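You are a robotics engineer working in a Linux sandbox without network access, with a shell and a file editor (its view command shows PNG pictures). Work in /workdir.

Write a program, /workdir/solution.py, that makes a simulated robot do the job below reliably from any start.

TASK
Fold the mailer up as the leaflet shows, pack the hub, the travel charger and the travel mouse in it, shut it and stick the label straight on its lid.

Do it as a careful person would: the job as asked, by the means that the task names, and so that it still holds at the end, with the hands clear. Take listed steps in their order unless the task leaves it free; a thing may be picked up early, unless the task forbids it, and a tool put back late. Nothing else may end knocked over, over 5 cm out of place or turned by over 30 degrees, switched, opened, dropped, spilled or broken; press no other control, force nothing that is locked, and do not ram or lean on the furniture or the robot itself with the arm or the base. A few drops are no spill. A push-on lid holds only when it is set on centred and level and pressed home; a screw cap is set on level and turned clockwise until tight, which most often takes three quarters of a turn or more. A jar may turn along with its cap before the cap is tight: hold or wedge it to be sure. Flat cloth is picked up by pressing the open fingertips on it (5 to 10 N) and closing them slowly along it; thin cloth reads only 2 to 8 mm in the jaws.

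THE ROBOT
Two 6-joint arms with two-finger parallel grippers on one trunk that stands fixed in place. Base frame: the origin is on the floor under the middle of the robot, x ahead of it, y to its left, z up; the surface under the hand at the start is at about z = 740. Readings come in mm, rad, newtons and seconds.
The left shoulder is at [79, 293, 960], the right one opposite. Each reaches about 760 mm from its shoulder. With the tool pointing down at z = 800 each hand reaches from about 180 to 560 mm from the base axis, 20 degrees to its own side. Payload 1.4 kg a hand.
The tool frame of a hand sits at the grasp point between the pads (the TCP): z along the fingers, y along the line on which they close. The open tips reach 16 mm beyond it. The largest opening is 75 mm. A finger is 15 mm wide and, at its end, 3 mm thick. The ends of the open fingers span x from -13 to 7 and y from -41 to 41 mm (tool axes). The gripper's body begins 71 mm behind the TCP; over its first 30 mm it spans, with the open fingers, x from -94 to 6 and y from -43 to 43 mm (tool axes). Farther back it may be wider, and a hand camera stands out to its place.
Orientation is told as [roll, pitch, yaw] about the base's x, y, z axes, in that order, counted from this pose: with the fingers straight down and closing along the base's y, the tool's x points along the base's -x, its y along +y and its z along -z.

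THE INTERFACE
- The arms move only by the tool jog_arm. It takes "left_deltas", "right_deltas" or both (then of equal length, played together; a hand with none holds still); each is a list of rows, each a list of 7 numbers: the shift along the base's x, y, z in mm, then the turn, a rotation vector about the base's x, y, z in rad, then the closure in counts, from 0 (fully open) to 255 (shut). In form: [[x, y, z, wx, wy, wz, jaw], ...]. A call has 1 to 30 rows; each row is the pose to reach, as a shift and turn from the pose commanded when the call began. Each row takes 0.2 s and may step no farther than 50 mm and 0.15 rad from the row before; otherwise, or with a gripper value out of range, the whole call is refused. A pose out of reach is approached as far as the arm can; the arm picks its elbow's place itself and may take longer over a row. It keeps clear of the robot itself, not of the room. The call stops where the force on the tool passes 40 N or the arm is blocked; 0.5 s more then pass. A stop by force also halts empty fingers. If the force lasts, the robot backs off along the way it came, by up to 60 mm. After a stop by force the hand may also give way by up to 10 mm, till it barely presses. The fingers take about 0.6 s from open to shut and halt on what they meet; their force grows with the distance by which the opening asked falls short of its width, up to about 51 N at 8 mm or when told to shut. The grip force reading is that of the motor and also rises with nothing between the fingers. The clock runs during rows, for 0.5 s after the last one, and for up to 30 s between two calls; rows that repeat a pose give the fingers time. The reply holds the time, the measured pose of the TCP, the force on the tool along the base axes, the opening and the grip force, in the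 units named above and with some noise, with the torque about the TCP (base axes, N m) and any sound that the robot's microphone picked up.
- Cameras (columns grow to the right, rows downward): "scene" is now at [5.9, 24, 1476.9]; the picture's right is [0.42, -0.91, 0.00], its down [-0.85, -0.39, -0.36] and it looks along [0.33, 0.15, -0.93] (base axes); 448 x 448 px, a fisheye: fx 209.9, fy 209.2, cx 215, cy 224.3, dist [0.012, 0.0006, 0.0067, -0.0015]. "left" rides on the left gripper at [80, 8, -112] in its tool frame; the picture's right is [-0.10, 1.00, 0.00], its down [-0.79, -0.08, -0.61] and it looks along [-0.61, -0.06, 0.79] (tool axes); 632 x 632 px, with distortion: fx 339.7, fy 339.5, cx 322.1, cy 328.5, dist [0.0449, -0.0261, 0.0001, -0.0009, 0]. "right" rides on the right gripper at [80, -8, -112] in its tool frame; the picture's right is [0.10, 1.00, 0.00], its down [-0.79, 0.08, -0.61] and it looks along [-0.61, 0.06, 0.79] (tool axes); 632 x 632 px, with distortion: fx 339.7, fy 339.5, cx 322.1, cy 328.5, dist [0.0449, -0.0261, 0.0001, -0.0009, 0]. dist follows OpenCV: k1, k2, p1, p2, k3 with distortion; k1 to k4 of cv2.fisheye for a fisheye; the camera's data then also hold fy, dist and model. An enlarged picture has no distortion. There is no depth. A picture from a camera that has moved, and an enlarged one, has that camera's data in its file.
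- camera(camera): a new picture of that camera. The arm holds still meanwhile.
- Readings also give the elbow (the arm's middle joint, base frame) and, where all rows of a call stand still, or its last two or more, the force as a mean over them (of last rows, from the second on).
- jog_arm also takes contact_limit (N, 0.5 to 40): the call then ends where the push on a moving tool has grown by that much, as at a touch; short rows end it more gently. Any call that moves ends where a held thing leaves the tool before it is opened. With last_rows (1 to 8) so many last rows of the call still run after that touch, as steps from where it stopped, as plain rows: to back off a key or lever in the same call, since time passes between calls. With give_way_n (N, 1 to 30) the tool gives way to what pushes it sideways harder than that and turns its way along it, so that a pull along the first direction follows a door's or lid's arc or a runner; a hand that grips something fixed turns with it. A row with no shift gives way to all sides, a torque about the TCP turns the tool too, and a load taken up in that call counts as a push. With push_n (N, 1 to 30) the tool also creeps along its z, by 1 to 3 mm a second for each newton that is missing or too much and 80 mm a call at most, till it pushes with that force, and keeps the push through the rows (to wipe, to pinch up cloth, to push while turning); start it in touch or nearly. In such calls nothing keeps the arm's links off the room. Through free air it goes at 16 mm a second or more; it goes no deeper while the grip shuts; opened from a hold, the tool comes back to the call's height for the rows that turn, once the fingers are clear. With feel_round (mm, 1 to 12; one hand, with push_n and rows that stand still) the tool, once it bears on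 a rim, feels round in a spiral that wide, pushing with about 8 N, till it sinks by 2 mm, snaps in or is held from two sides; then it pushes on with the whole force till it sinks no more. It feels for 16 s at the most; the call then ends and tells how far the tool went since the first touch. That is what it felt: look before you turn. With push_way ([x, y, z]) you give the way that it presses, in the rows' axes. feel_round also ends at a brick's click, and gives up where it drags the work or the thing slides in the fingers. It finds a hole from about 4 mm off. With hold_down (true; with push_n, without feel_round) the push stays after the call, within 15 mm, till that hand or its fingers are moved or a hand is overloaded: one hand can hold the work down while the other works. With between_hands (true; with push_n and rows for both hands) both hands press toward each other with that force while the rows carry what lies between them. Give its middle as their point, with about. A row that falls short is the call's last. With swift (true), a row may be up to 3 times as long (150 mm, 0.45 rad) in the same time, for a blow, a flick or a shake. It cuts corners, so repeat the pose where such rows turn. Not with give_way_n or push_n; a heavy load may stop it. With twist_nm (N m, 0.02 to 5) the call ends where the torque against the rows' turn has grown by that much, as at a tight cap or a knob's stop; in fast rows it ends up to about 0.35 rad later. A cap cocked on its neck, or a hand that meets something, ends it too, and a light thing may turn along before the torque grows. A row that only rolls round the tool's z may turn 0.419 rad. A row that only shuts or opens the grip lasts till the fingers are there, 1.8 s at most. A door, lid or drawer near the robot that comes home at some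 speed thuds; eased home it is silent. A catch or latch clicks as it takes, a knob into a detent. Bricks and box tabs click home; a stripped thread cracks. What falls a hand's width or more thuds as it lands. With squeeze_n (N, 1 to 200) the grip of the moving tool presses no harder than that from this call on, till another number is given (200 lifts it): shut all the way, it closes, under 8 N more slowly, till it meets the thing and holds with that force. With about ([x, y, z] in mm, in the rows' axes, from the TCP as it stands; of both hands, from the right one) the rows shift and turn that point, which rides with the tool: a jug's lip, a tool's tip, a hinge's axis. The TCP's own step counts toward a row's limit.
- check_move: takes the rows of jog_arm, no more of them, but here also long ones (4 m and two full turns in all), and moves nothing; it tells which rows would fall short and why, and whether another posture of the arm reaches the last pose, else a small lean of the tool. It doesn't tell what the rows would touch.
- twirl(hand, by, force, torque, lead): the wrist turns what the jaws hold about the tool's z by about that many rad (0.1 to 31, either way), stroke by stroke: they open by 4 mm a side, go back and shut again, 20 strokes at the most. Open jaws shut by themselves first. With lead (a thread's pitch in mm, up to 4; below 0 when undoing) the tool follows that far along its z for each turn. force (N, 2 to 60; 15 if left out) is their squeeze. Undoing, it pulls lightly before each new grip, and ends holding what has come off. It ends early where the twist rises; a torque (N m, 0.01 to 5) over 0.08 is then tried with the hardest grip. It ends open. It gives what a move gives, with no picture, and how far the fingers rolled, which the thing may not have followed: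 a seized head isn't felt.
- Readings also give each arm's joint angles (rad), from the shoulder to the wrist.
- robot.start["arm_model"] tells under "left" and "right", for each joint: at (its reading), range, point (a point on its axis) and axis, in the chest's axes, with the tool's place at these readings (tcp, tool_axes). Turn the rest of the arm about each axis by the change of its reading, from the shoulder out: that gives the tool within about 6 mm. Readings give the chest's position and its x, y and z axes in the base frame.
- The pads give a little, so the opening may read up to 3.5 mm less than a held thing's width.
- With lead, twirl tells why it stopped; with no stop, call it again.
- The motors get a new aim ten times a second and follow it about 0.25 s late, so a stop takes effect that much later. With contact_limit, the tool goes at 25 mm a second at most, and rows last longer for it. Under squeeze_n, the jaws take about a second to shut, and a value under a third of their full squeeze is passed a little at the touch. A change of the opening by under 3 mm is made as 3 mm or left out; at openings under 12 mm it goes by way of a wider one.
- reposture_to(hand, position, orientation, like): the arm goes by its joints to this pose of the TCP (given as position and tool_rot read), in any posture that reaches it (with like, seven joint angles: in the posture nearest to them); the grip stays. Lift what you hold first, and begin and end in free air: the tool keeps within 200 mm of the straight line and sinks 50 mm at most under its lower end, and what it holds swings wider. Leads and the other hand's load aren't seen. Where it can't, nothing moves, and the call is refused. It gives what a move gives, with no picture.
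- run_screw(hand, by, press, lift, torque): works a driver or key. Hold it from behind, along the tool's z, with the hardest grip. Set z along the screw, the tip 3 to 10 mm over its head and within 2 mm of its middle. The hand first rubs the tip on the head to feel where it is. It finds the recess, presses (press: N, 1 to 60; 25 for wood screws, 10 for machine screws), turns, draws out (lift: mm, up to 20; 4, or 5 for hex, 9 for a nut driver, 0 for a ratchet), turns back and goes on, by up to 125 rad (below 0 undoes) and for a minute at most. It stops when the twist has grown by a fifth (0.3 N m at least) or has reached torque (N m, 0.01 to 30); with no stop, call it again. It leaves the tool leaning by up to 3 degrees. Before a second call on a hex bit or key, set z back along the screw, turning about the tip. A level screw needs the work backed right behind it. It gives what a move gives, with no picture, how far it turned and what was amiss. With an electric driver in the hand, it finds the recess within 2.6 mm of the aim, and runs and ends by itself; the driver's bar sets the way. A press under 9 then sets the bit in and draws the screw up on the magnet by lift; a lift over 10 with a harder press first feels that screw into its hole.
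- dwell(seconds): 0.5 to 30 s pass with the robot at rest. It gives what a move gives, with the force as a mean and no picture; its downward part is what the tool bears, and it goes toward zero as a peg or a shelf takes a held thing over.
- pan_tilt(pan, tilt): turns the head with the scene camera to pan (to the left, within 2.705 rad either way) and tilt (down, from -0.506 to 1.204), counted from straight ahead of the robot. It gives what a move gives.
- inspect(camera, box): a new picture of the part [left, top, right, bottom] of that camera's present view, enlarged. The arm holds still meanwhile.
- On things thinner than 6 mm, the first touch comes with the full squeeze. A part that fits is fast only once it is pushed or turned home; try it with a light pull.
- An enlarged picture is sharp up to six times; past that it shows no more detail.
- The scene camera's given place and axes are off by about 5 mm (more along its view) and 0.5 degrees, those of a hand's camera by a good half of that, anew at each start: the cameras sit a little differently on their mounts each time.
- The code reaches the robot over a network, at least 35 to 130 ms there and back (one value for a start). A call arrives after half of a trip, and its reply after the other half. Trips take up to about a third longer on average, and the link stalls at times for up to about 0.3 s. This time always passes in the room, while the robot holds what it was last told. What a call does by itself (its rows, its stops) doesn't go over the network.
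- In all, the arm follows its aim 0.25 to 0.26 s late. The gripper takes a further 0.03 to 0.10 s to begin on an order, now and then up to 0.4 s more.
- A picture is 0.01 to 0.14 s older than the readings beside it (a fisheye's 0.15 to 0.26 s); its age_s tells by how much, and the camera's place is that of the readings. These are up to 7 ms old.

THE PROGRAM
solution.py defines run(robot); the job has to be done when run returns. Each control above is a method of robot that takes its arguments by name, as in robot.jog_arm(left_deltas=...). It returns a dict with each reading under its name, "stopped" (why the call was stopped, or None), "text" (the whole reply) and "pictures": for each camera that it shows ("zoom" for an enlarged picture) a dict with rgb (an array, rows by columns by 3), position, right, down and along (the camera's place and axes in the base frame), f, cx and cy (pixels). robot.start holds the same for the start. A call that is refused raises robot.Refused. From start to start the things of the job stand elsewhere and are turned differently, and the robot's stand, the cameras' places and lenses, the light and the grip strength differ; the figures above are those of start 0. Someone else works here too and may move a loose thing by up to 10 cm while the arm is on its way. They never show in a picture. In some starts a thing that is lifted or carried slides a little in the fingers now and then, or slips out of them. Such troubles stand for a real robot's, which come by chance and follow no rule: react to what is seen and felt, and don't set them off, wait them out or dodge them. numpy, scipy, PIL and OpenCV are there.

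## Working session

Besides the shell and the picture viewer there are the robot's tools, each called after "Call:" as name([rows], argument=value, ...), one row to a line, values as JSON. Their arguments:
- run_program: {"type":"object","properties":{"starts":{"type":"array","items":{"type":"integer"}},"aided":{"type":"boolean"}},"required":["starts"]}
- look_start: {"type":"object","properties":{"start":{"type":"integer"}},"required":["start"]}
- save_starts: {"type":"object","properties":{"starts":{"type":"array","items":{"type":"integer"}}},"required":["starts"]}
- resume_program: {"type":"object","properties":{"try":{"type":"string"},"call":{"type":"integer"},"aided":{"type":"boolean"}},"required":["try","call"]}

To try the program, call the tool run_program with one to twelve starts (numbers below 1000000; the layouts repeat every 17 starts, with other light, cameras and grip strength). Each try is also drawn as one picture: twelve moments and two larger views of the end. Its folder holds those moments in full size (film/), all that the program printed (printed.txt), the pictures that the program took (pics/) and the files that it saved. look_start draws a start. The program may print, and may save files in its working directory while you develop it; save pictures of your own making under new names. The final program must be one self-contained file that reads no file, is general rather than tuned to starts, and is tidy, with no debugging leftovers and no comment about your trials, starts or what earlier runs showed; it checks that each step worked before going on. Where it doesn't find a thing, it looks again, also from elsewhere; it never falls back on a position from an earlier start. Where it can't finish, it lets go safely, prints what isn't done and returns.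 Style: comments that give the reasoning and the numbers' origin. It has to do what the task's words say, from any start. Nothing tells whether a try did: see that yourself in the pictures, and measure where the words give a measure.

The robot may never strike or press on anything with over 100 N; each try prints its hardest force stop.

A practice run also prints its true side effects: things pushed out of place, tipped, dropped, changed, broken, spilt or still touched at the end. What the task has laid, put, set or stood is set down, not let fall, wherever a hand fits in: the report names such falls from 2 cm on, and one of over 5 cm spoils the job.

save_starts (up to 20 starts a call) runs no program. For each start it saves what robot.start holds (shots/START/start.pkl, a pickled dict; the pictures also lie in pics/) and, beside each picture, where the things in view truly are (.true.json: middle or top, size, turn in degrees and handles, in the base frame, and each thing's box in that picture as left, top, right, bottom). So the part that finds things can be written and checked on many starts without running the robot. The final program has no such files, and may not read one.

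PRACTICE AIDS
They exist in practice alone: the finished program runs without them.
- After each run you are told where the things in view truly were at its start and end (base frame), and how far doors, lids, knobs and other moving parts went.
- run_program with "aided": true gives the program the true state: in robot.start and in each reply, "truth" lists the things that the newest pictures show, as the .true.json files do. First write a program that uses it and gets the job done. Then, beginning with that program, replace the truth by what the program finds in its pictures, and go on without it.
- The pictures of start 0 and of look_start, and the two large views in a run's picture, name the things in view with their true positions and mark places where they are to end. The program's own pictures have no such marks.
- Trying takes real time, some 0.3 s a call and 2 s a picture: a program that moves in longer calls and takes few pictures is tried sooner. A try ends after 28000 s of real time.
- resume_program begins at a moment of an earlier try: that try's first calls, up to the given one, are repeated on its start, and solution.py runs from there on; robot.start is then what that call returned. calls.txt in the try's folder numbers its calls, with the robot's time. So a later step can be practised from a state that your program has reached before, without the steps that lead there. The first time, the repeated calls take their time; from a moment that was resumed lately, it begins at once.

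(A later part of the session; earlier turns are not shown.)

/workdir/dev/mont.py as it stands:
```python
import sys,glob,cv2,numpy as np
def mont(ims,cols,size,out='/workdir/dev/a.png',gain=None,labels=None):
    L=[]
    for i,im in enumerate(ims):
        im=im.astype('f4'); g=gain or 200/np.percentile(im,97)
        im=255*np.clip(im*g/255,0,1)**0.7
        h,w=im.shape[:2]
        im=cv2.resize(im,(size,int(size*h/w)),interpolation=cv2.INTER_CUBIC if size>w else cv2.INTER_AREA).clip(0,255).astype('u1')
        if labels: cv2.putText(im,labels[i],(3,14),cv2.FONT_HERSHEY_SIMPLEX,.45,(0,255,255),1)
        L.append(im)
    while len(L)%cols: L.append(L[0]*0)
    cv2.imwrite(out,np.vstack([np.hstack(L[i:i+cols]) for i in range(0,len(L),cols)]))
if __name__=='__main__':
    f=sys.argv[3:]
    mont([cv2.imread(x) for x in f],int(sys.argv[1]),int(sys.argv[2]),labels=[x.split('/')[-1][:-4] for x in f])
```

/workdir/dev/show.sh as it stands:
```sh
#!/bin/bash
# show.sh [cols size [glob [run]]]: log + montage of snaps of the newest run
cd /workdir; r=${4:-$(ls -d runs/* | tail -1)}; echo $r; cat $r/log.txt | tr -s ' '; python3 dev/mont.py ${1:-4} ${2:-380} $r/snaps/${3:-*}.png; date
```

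Call:
resume_program(try="008_start1", call=44, aided=true)

```text
start 1: the program ran to its end; ended at 129 s after 51 calls; force stops 0; side effects: kit box is still touched; picture: runs/011_start1/film.png
truly, at the start (base frame, mm): mailer middle [419.0, 37.0, 741.0], turned -91.0 degrees; hub middle [558.0, 265.0, 748.0], turned -106.0 degrees; mailer inside top [423.0, 37.0, 743.0], turned -91.0 degrees; travel charger middle [346.0, -248.0, 751.0], turned -26.0 degrees; travel mouse middle [473.0, 427.0, 752.0], turned -119.0 degrees; label middle [657.0, -173.0, 815.0], turned -52.0 degrees; mailer right front ear middle [333.0, -86.0, 741.0], turned to -0.0 degrees (shut 90.0, open 0.0); mailer right wall top middle [416.0, -127.0, 741.0], turned to 0.0 degrees (shut 90.0, open 0.0); mailer right outer wall middle [417.0, -95.0, 741.0], turned to -0.0 degrees (shut 90.0, open 0.0); mailer right inner wall middle [416.0, -158.0, 741.0], turned to 0.0 degrees (shut 90.0, open 0.0); mailer left front ear middle [337.0, 163.0, 741.0], turned to -0.0 degrees (shut 90.0, open 0.0); mailer front wall middle [334.0, 39.0, 741.0], turned to 0.0 degrees (shut 90.0, open 0.0); mailer left outer wall middle [421.0, 169.0, 741.0], turned to -0.0 degrees (shut 90.0, open 0.0); mailer left wall top middle [421.0, 201.0, 741.0], turned to 0.0 degrees (shut 90.0, open 0.0); mailer left inner wall middle [421.0, 232.0, 741.0], turned to 0.0 degrees (shut 90.0, open 0.0); mailer right back ear middle [500.0, -89.0, 741.0], turned to 0.0 degrees (shut 90.0, open 0.0)
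truly, at the end (base frame, mm): mailer middle [420.0, 37.0, 741.0], turned -90.0 degrees; hub middle [558.0, 265.0, 748.0], turned -106.0 degrees; mailer inside top [424.0, 37.0, 743.0], turned -90.0 degrees; travel charger middle [346.0, -248.0, 751.0], turned -26.0 degrees; travel mouse middle [473.0, 427.0, 752.0], turned -119.0 degrees; label middle [657.0, -173.0, 815.0], turned -52.0 degrees; mailer left outer wall middle [420.0, 169.0, 742.0], turned to 0.0 degrees (shut 90.0, open 0.0); mailer front wall middle [335.0, 37.0, 742.0], turned to -0.0 degrees (shut 90.0, open 0.0); mailer left back ear middle [504.0, 161.0, 742.0], turned to 0.0 degrees (shut 90.0, open 0.0); mailer left wall top middle [420.0, 201.0, 742.0], turned to -0.0 degrees (shut 90.0, open 0.0); mailer right front ear middle [335.0, -87.0, 742.0], turned to 0.0 degrees (shut 90.0, open 0.0); mailer back wall middle [505.0, 36.0, 741.0], turned to 0.0 degrees (shut 90.0, open 0.0); mailer left front ear middle [336.0, 162.0, 742.0], turned to 0.0 degrees (shut 90.0, open 0.0); mailer left inner wall middle [421.0, 232.0, 742.0], turned to -0.0 degrees (shut 90.0, open 0.0); mailer left lid wing middle [590.0, 149.0, 742.0], turned to 0.0 degrees (shut 90.0, open 0.0); mailer right outer wall middle [419.0, -95.0, 742.0], turned to 0.0 degrees (shut 90.0, open 0.0)
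truly, parts that move: mailer right front ear turns from 90 (shut) to 0 (open) degrees: -0 at the start, -0 to -0 on the way, 0 at the end; mailer right wall top turns from 90 (shut) to 0 (open) degrees: 0 at the start, 0 to 0 on the way, 0 at the end; mailer right outer wall turns from 90 (shut) to 0 (open) degrees: -0 at the start, -0 to -0 on the way, 0 at the end; mailer right inner wall turns from 90 (shut) to 0 (open) degrees: 0 at the start, 0 to 0 on the way, 0 at the end; mailer left front ear turns from 90 (shut) to 0 (open) degrees: -0 at the start, -0 to -0 on the way, 0 at the end; mailer front wall turns from 90 (shut) to 0 (open) degrees: 0 at the start, 0 to 0 on the way, -0 at the end; mailer left outer wall turns from 90 (shut) to 0 (open) degrees: -0 at the start, -0 to -0 on the way, 0 at the end; mailer left wall top turns from 90 (shut) to 0 (open) degrees: 0 at the start, 0 to 0 on the way, -0 at the end
```

```bash
cd /workdir; dev/show.sh 5 260
```

```text
runs/011_start1
RESUMED /workdir/ck/008_start1_44_t72.7.pkl 72.7
[51] 40 down: box 419,37,741 h-1 | r off [ 0.5 -0.8 0.7] F [-1 0 4] g29.6
[52] butt: box 419,37,741 h-1 | r off [-6.4 -1. 0.2] F [-11 0 13] g29.9
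[55] up: box 420,37,741 h0 | r off [-2.8 -1.3 -4.1] F [ 1 2 -1] g29.9
[56] up: box 420,37,741 h0 | r off [-1.8 -0.2 -3.4] F [ 1 2 -2] g29.9
[57] off: box 420,37,741 h0
[60] 20 down: box 420,37,741 h0 | r off [-0.7 -0.3 1.1] F [0 3 4] g29.6
[61] butt: box 420,37,741 h0 | r off [-12.6 -1.9 -0.1] F [-7 0 8] g30.2
[64] up: box 420,37,741 h0 | r off [-2.9 0.8 -1.6] F [ 1 2 -2] g29.9
[65] up: box 420,37,741 h0 | r off [-3. 0.4 -3.8] F [ 0 1 -1] g29.9
[66] off: box 420,37,741 h0
 # 67 right hand out of reach, approached as far as the arm can: row 6 (row 6: the arm would meet the robot's body; short by 1.0 mm and 0.07 rad)
 # 69 right hand out of reach, approached as far as the arm can: row 2 (row 2: the arm would meet the robot's body; short by 8.0 mm and 0.0 rad)
[69] 55 down: box 420,37,741 h0 | r off [-0.3 -0.6 6.9] F [0 0 1] g29.9
[70] butt: box 420,37,741 h0 | r off [-1.2 -1.2 7.6] F [-1 -1 1] g29.9
[73] up: box 420,37,741 h0 | r off [-1.3 -0.6 5.2] F [ 0 0 -2] g29.9
[74] up: box 420,37,741 h0 | r off [-0.6 -0.8 6.3] F [ 0 -1 -2] g29.9
[75] off: box 420,37,741 h0
[79] 10 down: box 419,37,741 h0 | r off [-0.1 -0.2 0.8] F [-1 0 2] g29.9
[80] butt: box 419,37,741 h0 | r off [-6.3 -1.3 1. ] F [-3 -1 3] g29.6
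[83] up: box 419,37,741 h0 | r off [-1.2 0.7 -2.8] F [ 1 2 -1] g29.9
[84] up: box 419,37,741 h0 | r off [-1.9 0.5 -4. ] F [ 0 -1 -2] g29.9
[85] off: box 419,37,741 h0
[89] 40 down: box 419,37,741 h0 | r off [ 0.2 -0.1 1.7] F [ 0 -1 2] g29.9
[90] butt: box 419,37,741 h0 | r off [-8. -1.7 0.4] F [-7 -1 6] g29.9
[93] up: box 420,37,741 h0 | r off [-2.6 0.2 -1. ] F [ 0 0 -1] g29.9
[94] up: box 420,37,741 h0 | r off [-0.9 0.7 -1.4] F [-1 0 0] g29.9
[95] off: box 420,37,741 h0
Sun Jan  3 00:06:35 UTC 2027
```

View /workdir/dev/a.png

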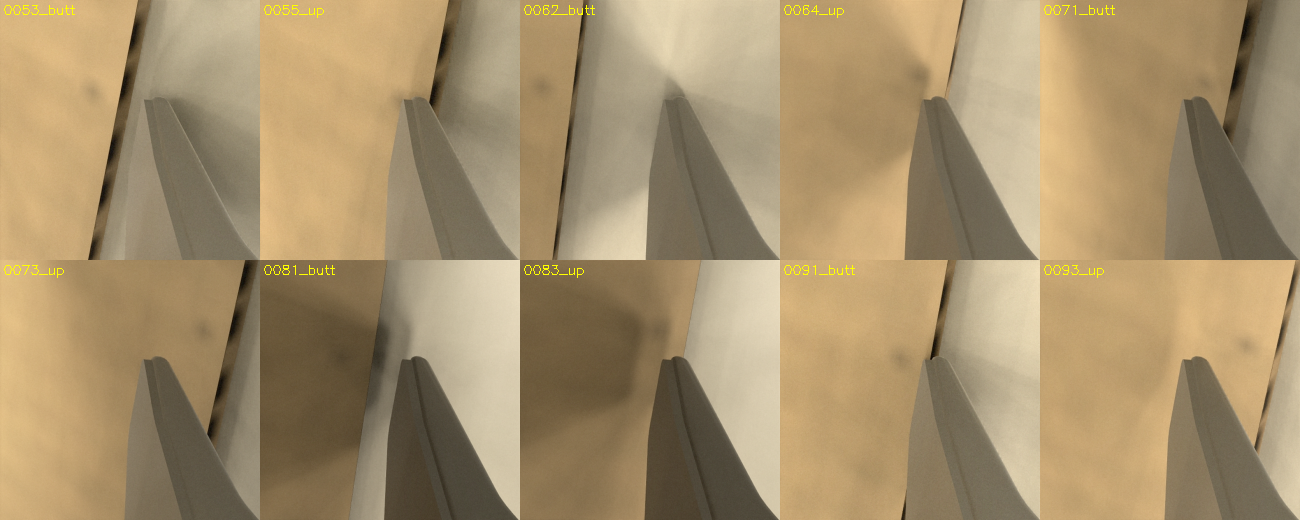

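```bash
cd /workdir && ls -la . src dev && wc -l src/*
```

```text
.:
total 44
drwxr-xr-x  9 agent agent 4096 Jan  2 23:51 .
drwxr-xr-x 22 root  root  4096 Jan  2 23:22 ..
drwxr-xr-x  2 agent agent 4096 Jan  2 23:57 ck
drwxr-xr-x  3 agent agent 4096 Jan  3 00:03 dev
drwxr-xr-x  2 agent agent 4096 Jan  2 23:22 pics
drwxr-xr-x 12 agent agent 4096 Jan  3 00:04 runs
drwxr-xr-x 36 agent agent 4096 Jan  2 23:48 shots
-rw-r--r--  1 agent agent 1168 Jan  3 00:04 solution.py
drwxr-xr-x  2 agent agent 4096 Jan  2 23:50 src
drwxr-xr-x  3 agent agent 4096 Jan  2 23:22 start0

dev:
total 10436
drwxr-xr-x 3 agent agent    4096 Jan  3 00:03 .
drwxr-xr-x 9 agent agent    4096 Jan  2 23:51 ..
drwxr-xr-x 2 agent agent    4096 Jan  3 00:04 __pycache__
-rw-r--r-- 1 agent agent  871922 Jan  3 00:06 a.png
-rw-r--r-- 1 agent agent 1769782 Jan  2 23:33 b.png
-rw-r--r-- 1 agent agent 7954602 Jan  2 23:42 cal.pkl
-rw-r--r-- 1 agent agent     711 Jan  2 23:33 geo.py
-rw-r--r-- 1 agent agent    3760 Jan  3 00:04 harness.py
-rw-r--r-- 1 agent agent    4614 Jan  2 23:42 kin.py
-rw-r--r-- 1 agent agent     807 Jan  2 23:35 mont.py
-rw-r--r-- 1 agent agent     543 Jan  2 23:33 rect.py
-rwxr-xr-x 1 agent agent     239 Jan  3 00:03 show.sh
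-rw-r--r-- 1 agent agent     998 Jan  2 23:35 t1.py
-rw-r--r-- 1 agent agent    1107 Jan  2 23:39 t2.py
-rw-r--r-- 1 agent agent    2594 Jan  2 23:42 t3.py
-rw-r--r-- 1 agent agent    1591 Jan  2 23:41 t4.py
-rw-r--r-- 1 agent agent     803 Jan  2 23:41 t5.py
-rw-r--r-- 1 agent agent    1162 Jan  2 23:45 t6.py
-rw-r--r-- 1 agent agent    1475 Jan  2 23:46 t7.py
-rw-r--r-- 1 agent agent    1176 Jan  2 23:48 t8.py
-rw-r--r-- 1 agent agent     712 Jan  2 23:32 tab.py
-rw-r--r-- 1 agent agent    3505 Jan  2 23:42 vis.py

src:
total 48
drwxr-xr-x 2 agent agent  4096 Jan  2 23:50 .
drwxr-xr-x 9 agent agent  4096 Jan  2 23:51 ..
-rw-r--r-- 1 agent agent  4267 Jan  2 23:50 a_base.py
-rw-r--r-- 1 agent agent  1932 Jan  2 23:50 b_card.py
-rw-r--r-- 1 agent agent 13055 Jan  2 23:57 c_arm.py
-rw-r--r-- 1 agent agent  7162 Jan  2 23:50 d_blank.py
-rw-r--r-- 1 agent agent  3646 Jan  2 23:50 e_job.py
  129 src/a_base.py
   33 src/b_card.py
  241 src/c_arm.py
  129 src/d_blank.py
   82 src/e_job.py
  614 total
```

```bash
cd /workdir && cat src/a_base.py src/b_card.py src/c_arm.py
```

```text
"""Fold a roll-end mailer, pack three things in it, shut it and label it.

Lengths are mm. Angles are degrees, except joint angles and rotation vectors (rad).
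"""
import cv2
import numpy as np
from numpy.lib.stride_tricks import sliding_window_view
from scipy.ndimage import map_coordinates
from scipy.optimize import least_squares
from scipy.spatial.transform import Rotation

TABLE_Z = 740.0
LEFT, RIGHT = 1, -1                 # a side is the sign of y on that side
SIDES = (LEFT, RIGHT)
UP = np.array([0.0, 0.0, 1.0])


class Stuck(Exception):
    """A step did not work, nor did trying it again."""


# ---------------------------------------------------------------- geometry

def turn(vector):
    return cv2.Rodrigues(np.asarray(vector, float))[0]


def turn_vector(matrix):
    return Rotation.from_matrix(matrix).as_rotvec()


def about(axis, degrees):
    return turn(np.radians(degrees) * np.asarray(axis, float))


def pose(place, axes=np.eye(3)):
    out = np.eye(4)
    out[:3, :3], out[:3, 3] = axes, place
    return out


def invert(frame):
    return pose(-frame[:3, :3].T @ frame[:3, 3], frame[:3, :3].T)


def carry(frame, points):
    return np.asarray(points, float) @ frame[:3, :3].T + frame[:3, 3]


def nudge(six):
    return pose(six[:3], turn(six[3:6]))


def blend(a, b, share):
    swing = turn_vector(b[:3, :3] @ a[:3, :3].T)
    return pose(a[:3, 3] + share * (b[:3, 3] - a[:3, 3]), turn(share * swing) @ a[:3, :3])


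def apart(a, b):
    """Distance (mm) and angle (rad) between two poses."""
    cosine = (np.sum(a[:3, :3] * b[:3, :3]) - 1) / 2
    return np.linalg.norm(a[:3, 3] - b[:3, 3]), np.arccos(np.clip(cosine, -1, 1))


def on_table(x, y, heading):
    return pose([x, y, TABLE_Z], about(UP, heading))


def unit(vector):
    vector = np.asarray(vector, float)
    return vector / (np.linalg.norm(vector, axis=-1, keepdims=True) + 1e-12)


def cos(degrees):
    return np.cos(np.radians(degrees))


def sin(degrees):
    return np.sin(np.radians(degrees))


def bearing(vector):
    return np.degrees(np.arctan2(vector[1], vector[0]))


def wrap(degrees, period=360):
    return (degrees + period / 2) % period - period / 2


# ---------------------------------------------------------------- pictures

class Picture:
    """A camera's picture with its lens, and the pose that the camera is believed to have had."""

    def __init__(self, data, frame=None):
        self.data, self.rgb = data, data["rgb"]
        axes = Rotation.from_matrix(np.c_[data["right"], data["down"], data["along"]])
        self.told = pose(data["position"], axes.as_matrix())
        self.frame = self.told if frame is None else frame

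    def pixels(self, points, frame=None):
        data = self.data
        x, y, z = np.moveaxis(carry(invert(self.frame if frame is None else frame), points), -1, 0)
        k = data.get("dist")
        if data.get("model") == "fisheye":
            r = np.hypot(x, y) + 1e-9
            t = np.arctan2(r, z)
            scale = (t + k[0] * t ** 3 + k[1] * t ** 5 + k[2] * t ** 7 + k[3] * t ** 9) / r
            a, b = x * scale, y * scale
        else:
            a, b = x / np.maximum(z, 1e-3), y / np.maximum(z, 1e-3)
            if k is not None:
                r2 = np.minimum(a * a + b * b, 2.2)     # the polynomial holds only up to the corners
                scale = 1 + k[0] * r2 + k[1] * r2 ** 2 + k[4] * r2 ** 3
                a, b = (a * scale + 2 * k[2] * a * b + k[3] * (r2 + 2 * a * a),
                        b * scale + k[2] * (r2 + 2 * b * b) + 2 * k[3] * a * b)
        # cx and cy count from a pixel's corner, array indices from its middle.
        return np.stack([data["cx"] - 0.5 + data["f"] * a,
                         data["cy"] - 0.5 + data.get("fy", data["f"]) * b], -1)

    def logs(self, blur=0.8):
        """Logarithms of red, green and blue: their differences don't depend on light or shade."""
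        return np.log(cv2.GaussianBlur(self.rgb.astype(np.float32), (0, 0), blur) + 2)

    def sample(self, image, points):
        """The values of an image of this picture's size at a grid of points in the room."""
        at = self.pixels(points).astype(np.float32)
        return cv2.remap(image, at[..., 0], at[..., 1], cv2.INTER_LINEAR, borderValue=(np.nan,) * 3)


# ---------------------------------------------------------------- the mailer
# Its frame lies on the table under the middle of its floor: x toward the lid, y to the left, z up.
# The measures are those of the blank, taken from pictures of it straightened to the table's plane.

CARD = 2.8                          # thickness; the creases turn about its middle
FLOOR_X, FLOOR_Y = 56.5, 103.2      # from the middle to the creases of the walls
WALL = 57.0                         # from a wall's crease to its top
LID, TUCK = 110.0, 50.4
EAR_Y, WING_Y = 100.0, 92.0         # creases of the ears and of the lid's wings
RIM, INNER = 7.0, 55.0              # top strip and inner leaf of a double side wall

# The left half of the blank's outline, from the tuck flap round to the thumb notch.
OUTLINE = np.array([
    (273.9, 0), (273.9, 67), (271, 77), (263.5, 84.4), (253.5, 87.3), (224, 87.3), (223, 92), (217, 92),
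    (200, 140), (163, 140), (145.8, 130.3), (130.1, 118.4), (119.8, 105.3), (115.5, 92), (113.5, 92),
    (113, 100), (111.6, 101), (109.8, 127), (95.8, 152.3), (63, 152.3), (58.2, 149), (58.1, 160),
    (54.2, 160), (51.1, 222.2), (-51.1, 222.2), (-54.2, 160), (-58.1, 160), (-58.2, 149), (-63, 152.3),
    (-95.8, 152.3), (-109.8, 127), (-111.6, 101), (-113.4, 100), (-113.4, 11), (-105.5, 8), (-102, 0)])
OUTLINE = np.r_[OUTLINE, OUTLINE[-2:0:-1] * [1, -1]]


def edge_points(corners, spacing, shortest=10.0):
    """Points along the edges of an anticlockwise polygon, and the outward normal at each."""
    points, normals = [], []
    for a, b in zip(corners, np.roll(corners, -1, 0)):
        length, way = np.linalg.norm(b - a), unit(b - a)
        if length >= shortest:
            for t in np.linspace(2.5, length - 2.5, max(2, int(length / spacing))):
                points.append([*(a + way * t), 0])
                normals.append([way[1], -way[0], 0])
    return np.array(points), np.array(normals)


# ---------------------------------------------------------------- the arms

JOINTS = [0, 1, 3, 4, 5, 6]         # the third of the seven readings is no joint
STRAIGHT_DOWN = np.diag([-1.0, 1.0, -1.0])
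TIP = pose([0, 0, 16])              # poses of a hand are those of the point between its fingers' ends
FULL_OPENING = 75.0
# Joint angles with the hand high up and outside the head camera's view of the table.
PARKED = np.array([-0.55, -0.05, 1.75, 1.40, 1.57, -0.5])
# N m for each rad that a joint lags behind its command, from pressing on the table.
STIFFNESS = np.array([300.0, 280.0, 250.0, 22.0, 15.0, 10.0])

# An arm's errors: the pose of its foot (6 numbers), the zero of each joint (6), the seat of its
# camera (6) and the sag of each joint (6, rad per N m). USUAL and SPREAD are what is expected.
FOOT, ZERO, SEAT, SAG = (slice(i, i + 6) for i in range(0, 24, 6))
USUAL = np.r_[np.zeros(18), 0, 0.001, 0.0003, 0.007, 0.007, 0]
SPREAD = np.r_[15, 15, 10, 0.02, 0.02, 1e-6, 0.02, 0.02, 0.02, 0.06, 0.06, 0.06,
               3, 3, 4, 0.006, 0.006, 0.006, 1e-6, 0.0005, 0.0007, 0.002, 0.002, 1e-6]
PLAY = np.array([1.5, 0.5, 0.25, 0.3, 0.55, 0.4]) / 1000    # half the backlash of each gear
LINK_KG = np.array([1.47, 0.98, 0.47, 0.4, 0.6])            # rough; the sag is fitted against them


def hand(yaw=0.0, lean=0.0, toward=0.0):
    """Axes of a hand whose camera looks along yaw, leant so that its fingers point toward a bearing."""
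    return about([sin(toward), -cos(toward), 0], lean) @ about(UP, yaw) @ STRAIGHT_DOWN


class Arm:
    def __init__(self, start, side):
        self.side, self.name = side, "left" if side == LEFT else "right"
        model = start["arm_model"][self.name]
        chest = pose(start["chest position"], np.transpose(start["chest axes"]))
        self.zero = np.array(model["at"])[JOINTS]
        self.low, self.high = np.array(model["range"])[JOINTS].T + [[0.02], [-0.02]]
        self.points = carry(chest, np.array(model["point"])[JOINTS])
        self.axes = unit(np.array(model["axis"])[JOINTS] @ chest[:3, :3].T)
        self.tool = chest @ pose(model["tcp"], Rotation.from_matrix(np.transpose(model["tool_axes"])).as_matrix())
        self.errors = USUAL.copy()
        self.sightings = []
        self.finger_ends = []
        self.opening = FULL_OPENING
        self.read(start)
        self.mount = invert(self.reading) @ Picture(start["pictures"][self.name]).told
        self.goal = self.joints.copy()      # where the joints are meant to be ...
        self.push = np.zeros(3)             # ... the force meant for the fingertips there ...
        self.command = self.reading         # ... and the pose of the TCP that was asked for that
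        self.trim = np.zeros(3)             # added to each command, for what the tool rests off it
        self.slack = np.zeros(6)            # how far each link trails its motor within the backlash

    def read(self, reply):
        turned = Rotation.from_euler("xyz", reply[self.name + "_tool_rot"]).as_matrix()
        self.reading = pose(reply[self.name + "_position"], turned @ STRAIGHT_DOWN)
        self.gap = reply[self.name + "_opening"]
        self.force = np.array(reply.get(self.name + "_mean force", reply[self.name + "_ft_force"]))
        # The pose is read more finely than the joints are, so the joints are worked out from it.
        coarse = np.array(reply[self.name + "_joint angles"])[JOINTS]
        self.joints = self.solve(self.reading, coarse, lambda q: self.chain(q)[0], limited=False)[0]

    def chain(self, joints):
        """The TCP's pose as it would be read, and a point on and the direction of each joint's axis."""
        axes, place = np.eye(3), np.zeros(3)
        points, ways = np.empty((6, 3)), np.empty((6, 3))
        for i in range(6):
            points[i], ways[i] = axes @ self.points[i] + place, axes @ self.axes[i]
            axes = axes @ turn(self.axes[i] * (joints[i] - self.zero[i]))
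            place = points[i] - axes @ self.points[i]
        return pose(place, axes) @ self.tool, points, ways

    def weight(self, joints):
        """The torque of the arm's own weight on each joint."""
        tool, points, ways = self.chain(joints)
        middles = np.r_[(points[1:4] + points[2:5]) / 2, points[5:], [carry(tool, [-44, 0, -90])]]
        mass = np.cumsum(LINK_KG[::-1])[::-1, None]
        lever = np.cumsum((middles * LINK_KG[:, None])[::-1], 0)[::-1] - mass * points[1:]
        return np.r_[0, 0.00981 * (lever[:, 0] * ways[1:, 1] - lever[:, 1] * ways[1:, 0])]

    def tip_at(self, joints, errors=None):
        """Where the fingertips truly are when the joints read so."""
        errors = self.errors if errors is None else errors
        foot = pose(self.points[0]) @ nudge(errors[FOOT]) @ pose(-self.points[0])
        return foot @ self.chain(joints + errors[ZERO] + errors[SAG] * self.weight(joints))[0] @ TIP

    def camera_seat(self, errors=None):
        return invert(TIP) @ self.mount @ nudge((self.errors if errors is None else errors)[SEAT])

    @property
    def tip(self):
        return self.tip_at(self.joints - self.slack)

    @property
    def aim(self):
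        return self.tip_at(self.goal)

    def solve(self, target, joints, forward=None, limited=True):
        """Joint angles near the given ones for a pose, and by how much (mm) they miss it."""
        forward = forward or self.tip_at
        for _ in range(40):
            now = forward(joints)
            # A turn is weighed by the 200 mm from the wrist to the fingers.
            miss = np.r_[target[:3, 3] - now[:3, 3], 200 * turn_vector(target[:3, :3] @ now[:3, :3].T)]
            if miss @ miss < 0.002:
                break
            tool, points, ways = self.chain(joints)
            slopes = np.c_[np.cross(ways, tool[:3, 3] - points), 200 * ways]
            step = np.linalg.solve(slopes @ slopes.T + 25 * np.eye(6), slopes @ miss)
            joints = joints + step * min(1, 0.4 / (abs(step).max() + 1e-9))
            if limited:
                joints = np.clip(joints, self.low, self.high)
        return joints, np.linalg.norm(miss)

    def posture(self, target):
        """Joint angles for a pose with the elbow up and the wrist unflipped, or None if out of reach."""
        way = target[:2, 3] - self.points[0, :2]
        seed = np.array([-self.side * np.arctan2(way[1], way[0]), 0.6, 1.6, 0.8, 1.57, 0.0])
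        joints, miss = self.solve(target, seed)
        return joints if miss < 1 else None

    def asked(self, joints, push):
        """The pose to command so that the soft joints press with that force where they are stopped."""
        tool, points, ways = self.chain(joints)
        torques = np.cross(ways, (tool @ TIP)[:3, 3] - points) @ push / 1000
        return pose(self.trim) @ self.chain(np.clip(joints + torques / STIFFNESS, self.low, self.high))[0]

    # A plan is a list of steps (joints, push, opening), one for each 0.2 s.

    def along(self, poses, speed=100.0, push=(0, 0, 0), opening=None):
        """Plan straight lines through the poses at a speed (mm/s); push and opening may be one for each."""
        pushes = np.broadcast_to(np.asarray(push, float), (len(poses), 3))
        openings = np.broadcast_to(self.opening if opening is None else opening, len(poses))
        plan, joints, last = [], self.goal, (self.aim, self.push, self.opening)
        for now in zip(poses, pushes, openings):
            far, wide = apart(last[0], now[0])
            # A push grows by 3 N a step at most, so that it doesn't come as a blow.
            count = int(np.ceil(max(max(far, 200 * wide) / (0.2 * speed), np.linalg.norm(now[1] - last[1]) / 3, 1)))
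            for share in np.arange(1, count + 1) / count:
                joints, miss = self.solve(blend(last[0], now[0], share), joints)
                if miss > 6:
                    raise Stuck(f"the {self.name} hand can't reach {np.round(now[0][:3, 3])}")
                plan.append((joints, last[1] + share * (now[1] - last[1]), last[2] + share * (now[2] - last[2])))
            last = now
        return plan

    def swing(self, joints, opening=None):
        """Plan a move through free air by the joints."""
        count = int(np.ceil(abs(joints - self.goal).max() / 0.12)) + 1
        opening = self.opening if opening is None else opening
        return [(self.goal + (joints - self.goal) * i / count, np.zeros(3), opening) for i in range(1, count + 1)]


class Rig:
    """The robot, with the errors of its arms and cameras taken out."""

    def __init__(self, robot):
        self.robot = robot
        self.arms = {side: Arm(robot.start, side) for side in SIDES}
        self.reply = robot.start
        self.head = None                # the head camera's whole picture; the head then stays put

    def note(self, reply):
        self.reply = reply
        for arm in self.arms.values():
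            arm.read(reply)
        return reply

    def anchor(self, arm):
        """Command the pose that the arm is in: rows count from the command, so it has to be known."""
        turned = Rotation.from_matrix(arm.reading[:3, :3] @ STRAIGHT_DOWN).as_euler("xyz")
        arm.command, arm.goal, arm.push = arm.reading, arm.joints.copy(), np.zeros(3)
        try:
            self.note(self.robot.reposture_to(hand=arm.name, position=arm.command[:3, 3].tolist(),
                                              orientation=turned.tolist(),
                                              like=self.reply[arm.name + "_joint angles"]))
        except self.robot.Refused:
            pass                        # the reading is within a millimetre or two of the command

    def play(self, plans, **options):
        """Run the plans {arm: plan} together. Returns what was heard meanwhile."""
        count = max(len(plan) for plan in plans.values())
        steps = {arm: [(arm.command, arm.opening)] for arm in plans}
        for i in range(count):
            ends = {arm: plan[min(i, len(plan) - 1)] for arm, plan in plans.items()}
            asked = {arm: arm.asked(*end[:2]) for arm, end in ends.items()}
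            # A row may step 50 mm and 0.15 rad.
            parts = int(max(max(np.divide(apart(steps[arm][-1][0], asked[arm]), (48, 0.145))) for arm in plans)) + 1
            for arm, (joints, push, opening) in ends.items():
                last = steps[arm][-1][0]
                steps[arm] += [(blend(last, asked[arm], (k + 1) / parts), opening) for k in range(parts)]
                arm.slack = np.clip(arm.slack + joints - arm.goal, -PLAY, PLAY)
                arm.goal, arm.push, arm.opening = joints, push, opening
        heard = ""
        for first in range(1, len(next(iter(steps.values()))), 30):
            rows = {}
            for arm in plans:
                part = steps[arm][first:first + 30]
                rows[arm.name + "_deltas"] = [
                    [*(to[:3, 3] - arm.command[:3, 3]).tolist(),
                     *turn_vector(to[:3, :3] @ arm.command[:3, :3].T).tolist(),
                     float(np.clip(255 * (1 - opening / FULL_OPENING), 0, 255))] for to, opening in part]
                arm.command = part[-1][0]
            reply = self.note(self.robot.jog_arm(**rows, **options))
            heard += reply["text"]
            if reply["stopped"]:
                for arm in plans:
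                    self.anchor(arm)
                raise Stuck(f"a move was stopped: {reply['stopped']}")
        return heard

    def move(self, arm, poses, speed=100.0, push=(0, 0, 0), opening=None, **options):
        return self.play({arm: arm.along(poses, speed, push, opening)}, **options)

    def settle(self, *arms):
        """In free air, take out what the hands have come to rest off their aims."""
        for _ in range(2):
            off = {arm: arm.aim[:3, 3] - arm.tip[:3, 3] for arm in arms}
            arms = [arm for arm in arms if np.linalg.norm(off[arm]) > 1.2]
            for arm in arms:
                arm.trim = np.clip(arm.trim + 0.8 * off[arm], -12, 12)
            if arms:
                self.play({arm: arm.along([arm.aim]) * 2 for arm in arms})

    def rest(self, seconds=0.5):
        self.note(self.robot.dwell(seconds=seconds))

    def aim_head(self, pan=0.0, tilt=1.1):
        self.note(self.robot.pan_tilt(pan=pan, tilt=tilt))
        self.rest()
        self.head = Picture(self.robot.camera(camera="scene")["pictures"]["scene"])

    def look(self, points):
        """An enlarged picture from the head that takes in the points."""
        at = self.head.pixels(points)
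        size = self.head.rgb.shape[0]
        half = min(max(np.ptp(at, axis=0).max() / 2 + 2, 20), size / 2)
        middle = np.clip((at.min(0) + at.max(0)) / 2, half, size - half)
        box = [int(v) for v in np.r_[middle - half, middle + half].round()]
        return Picture(self.robot.inspect(camera="scene", box=box)["pictures"]["zoom"], self.head.frame)

    def look_from(self, arm):
        data = self.robot.camera(camera=arm.name)["pictures"][arm.name]
        return Picture(data, arm.tip @ arm.camera_seat())
```

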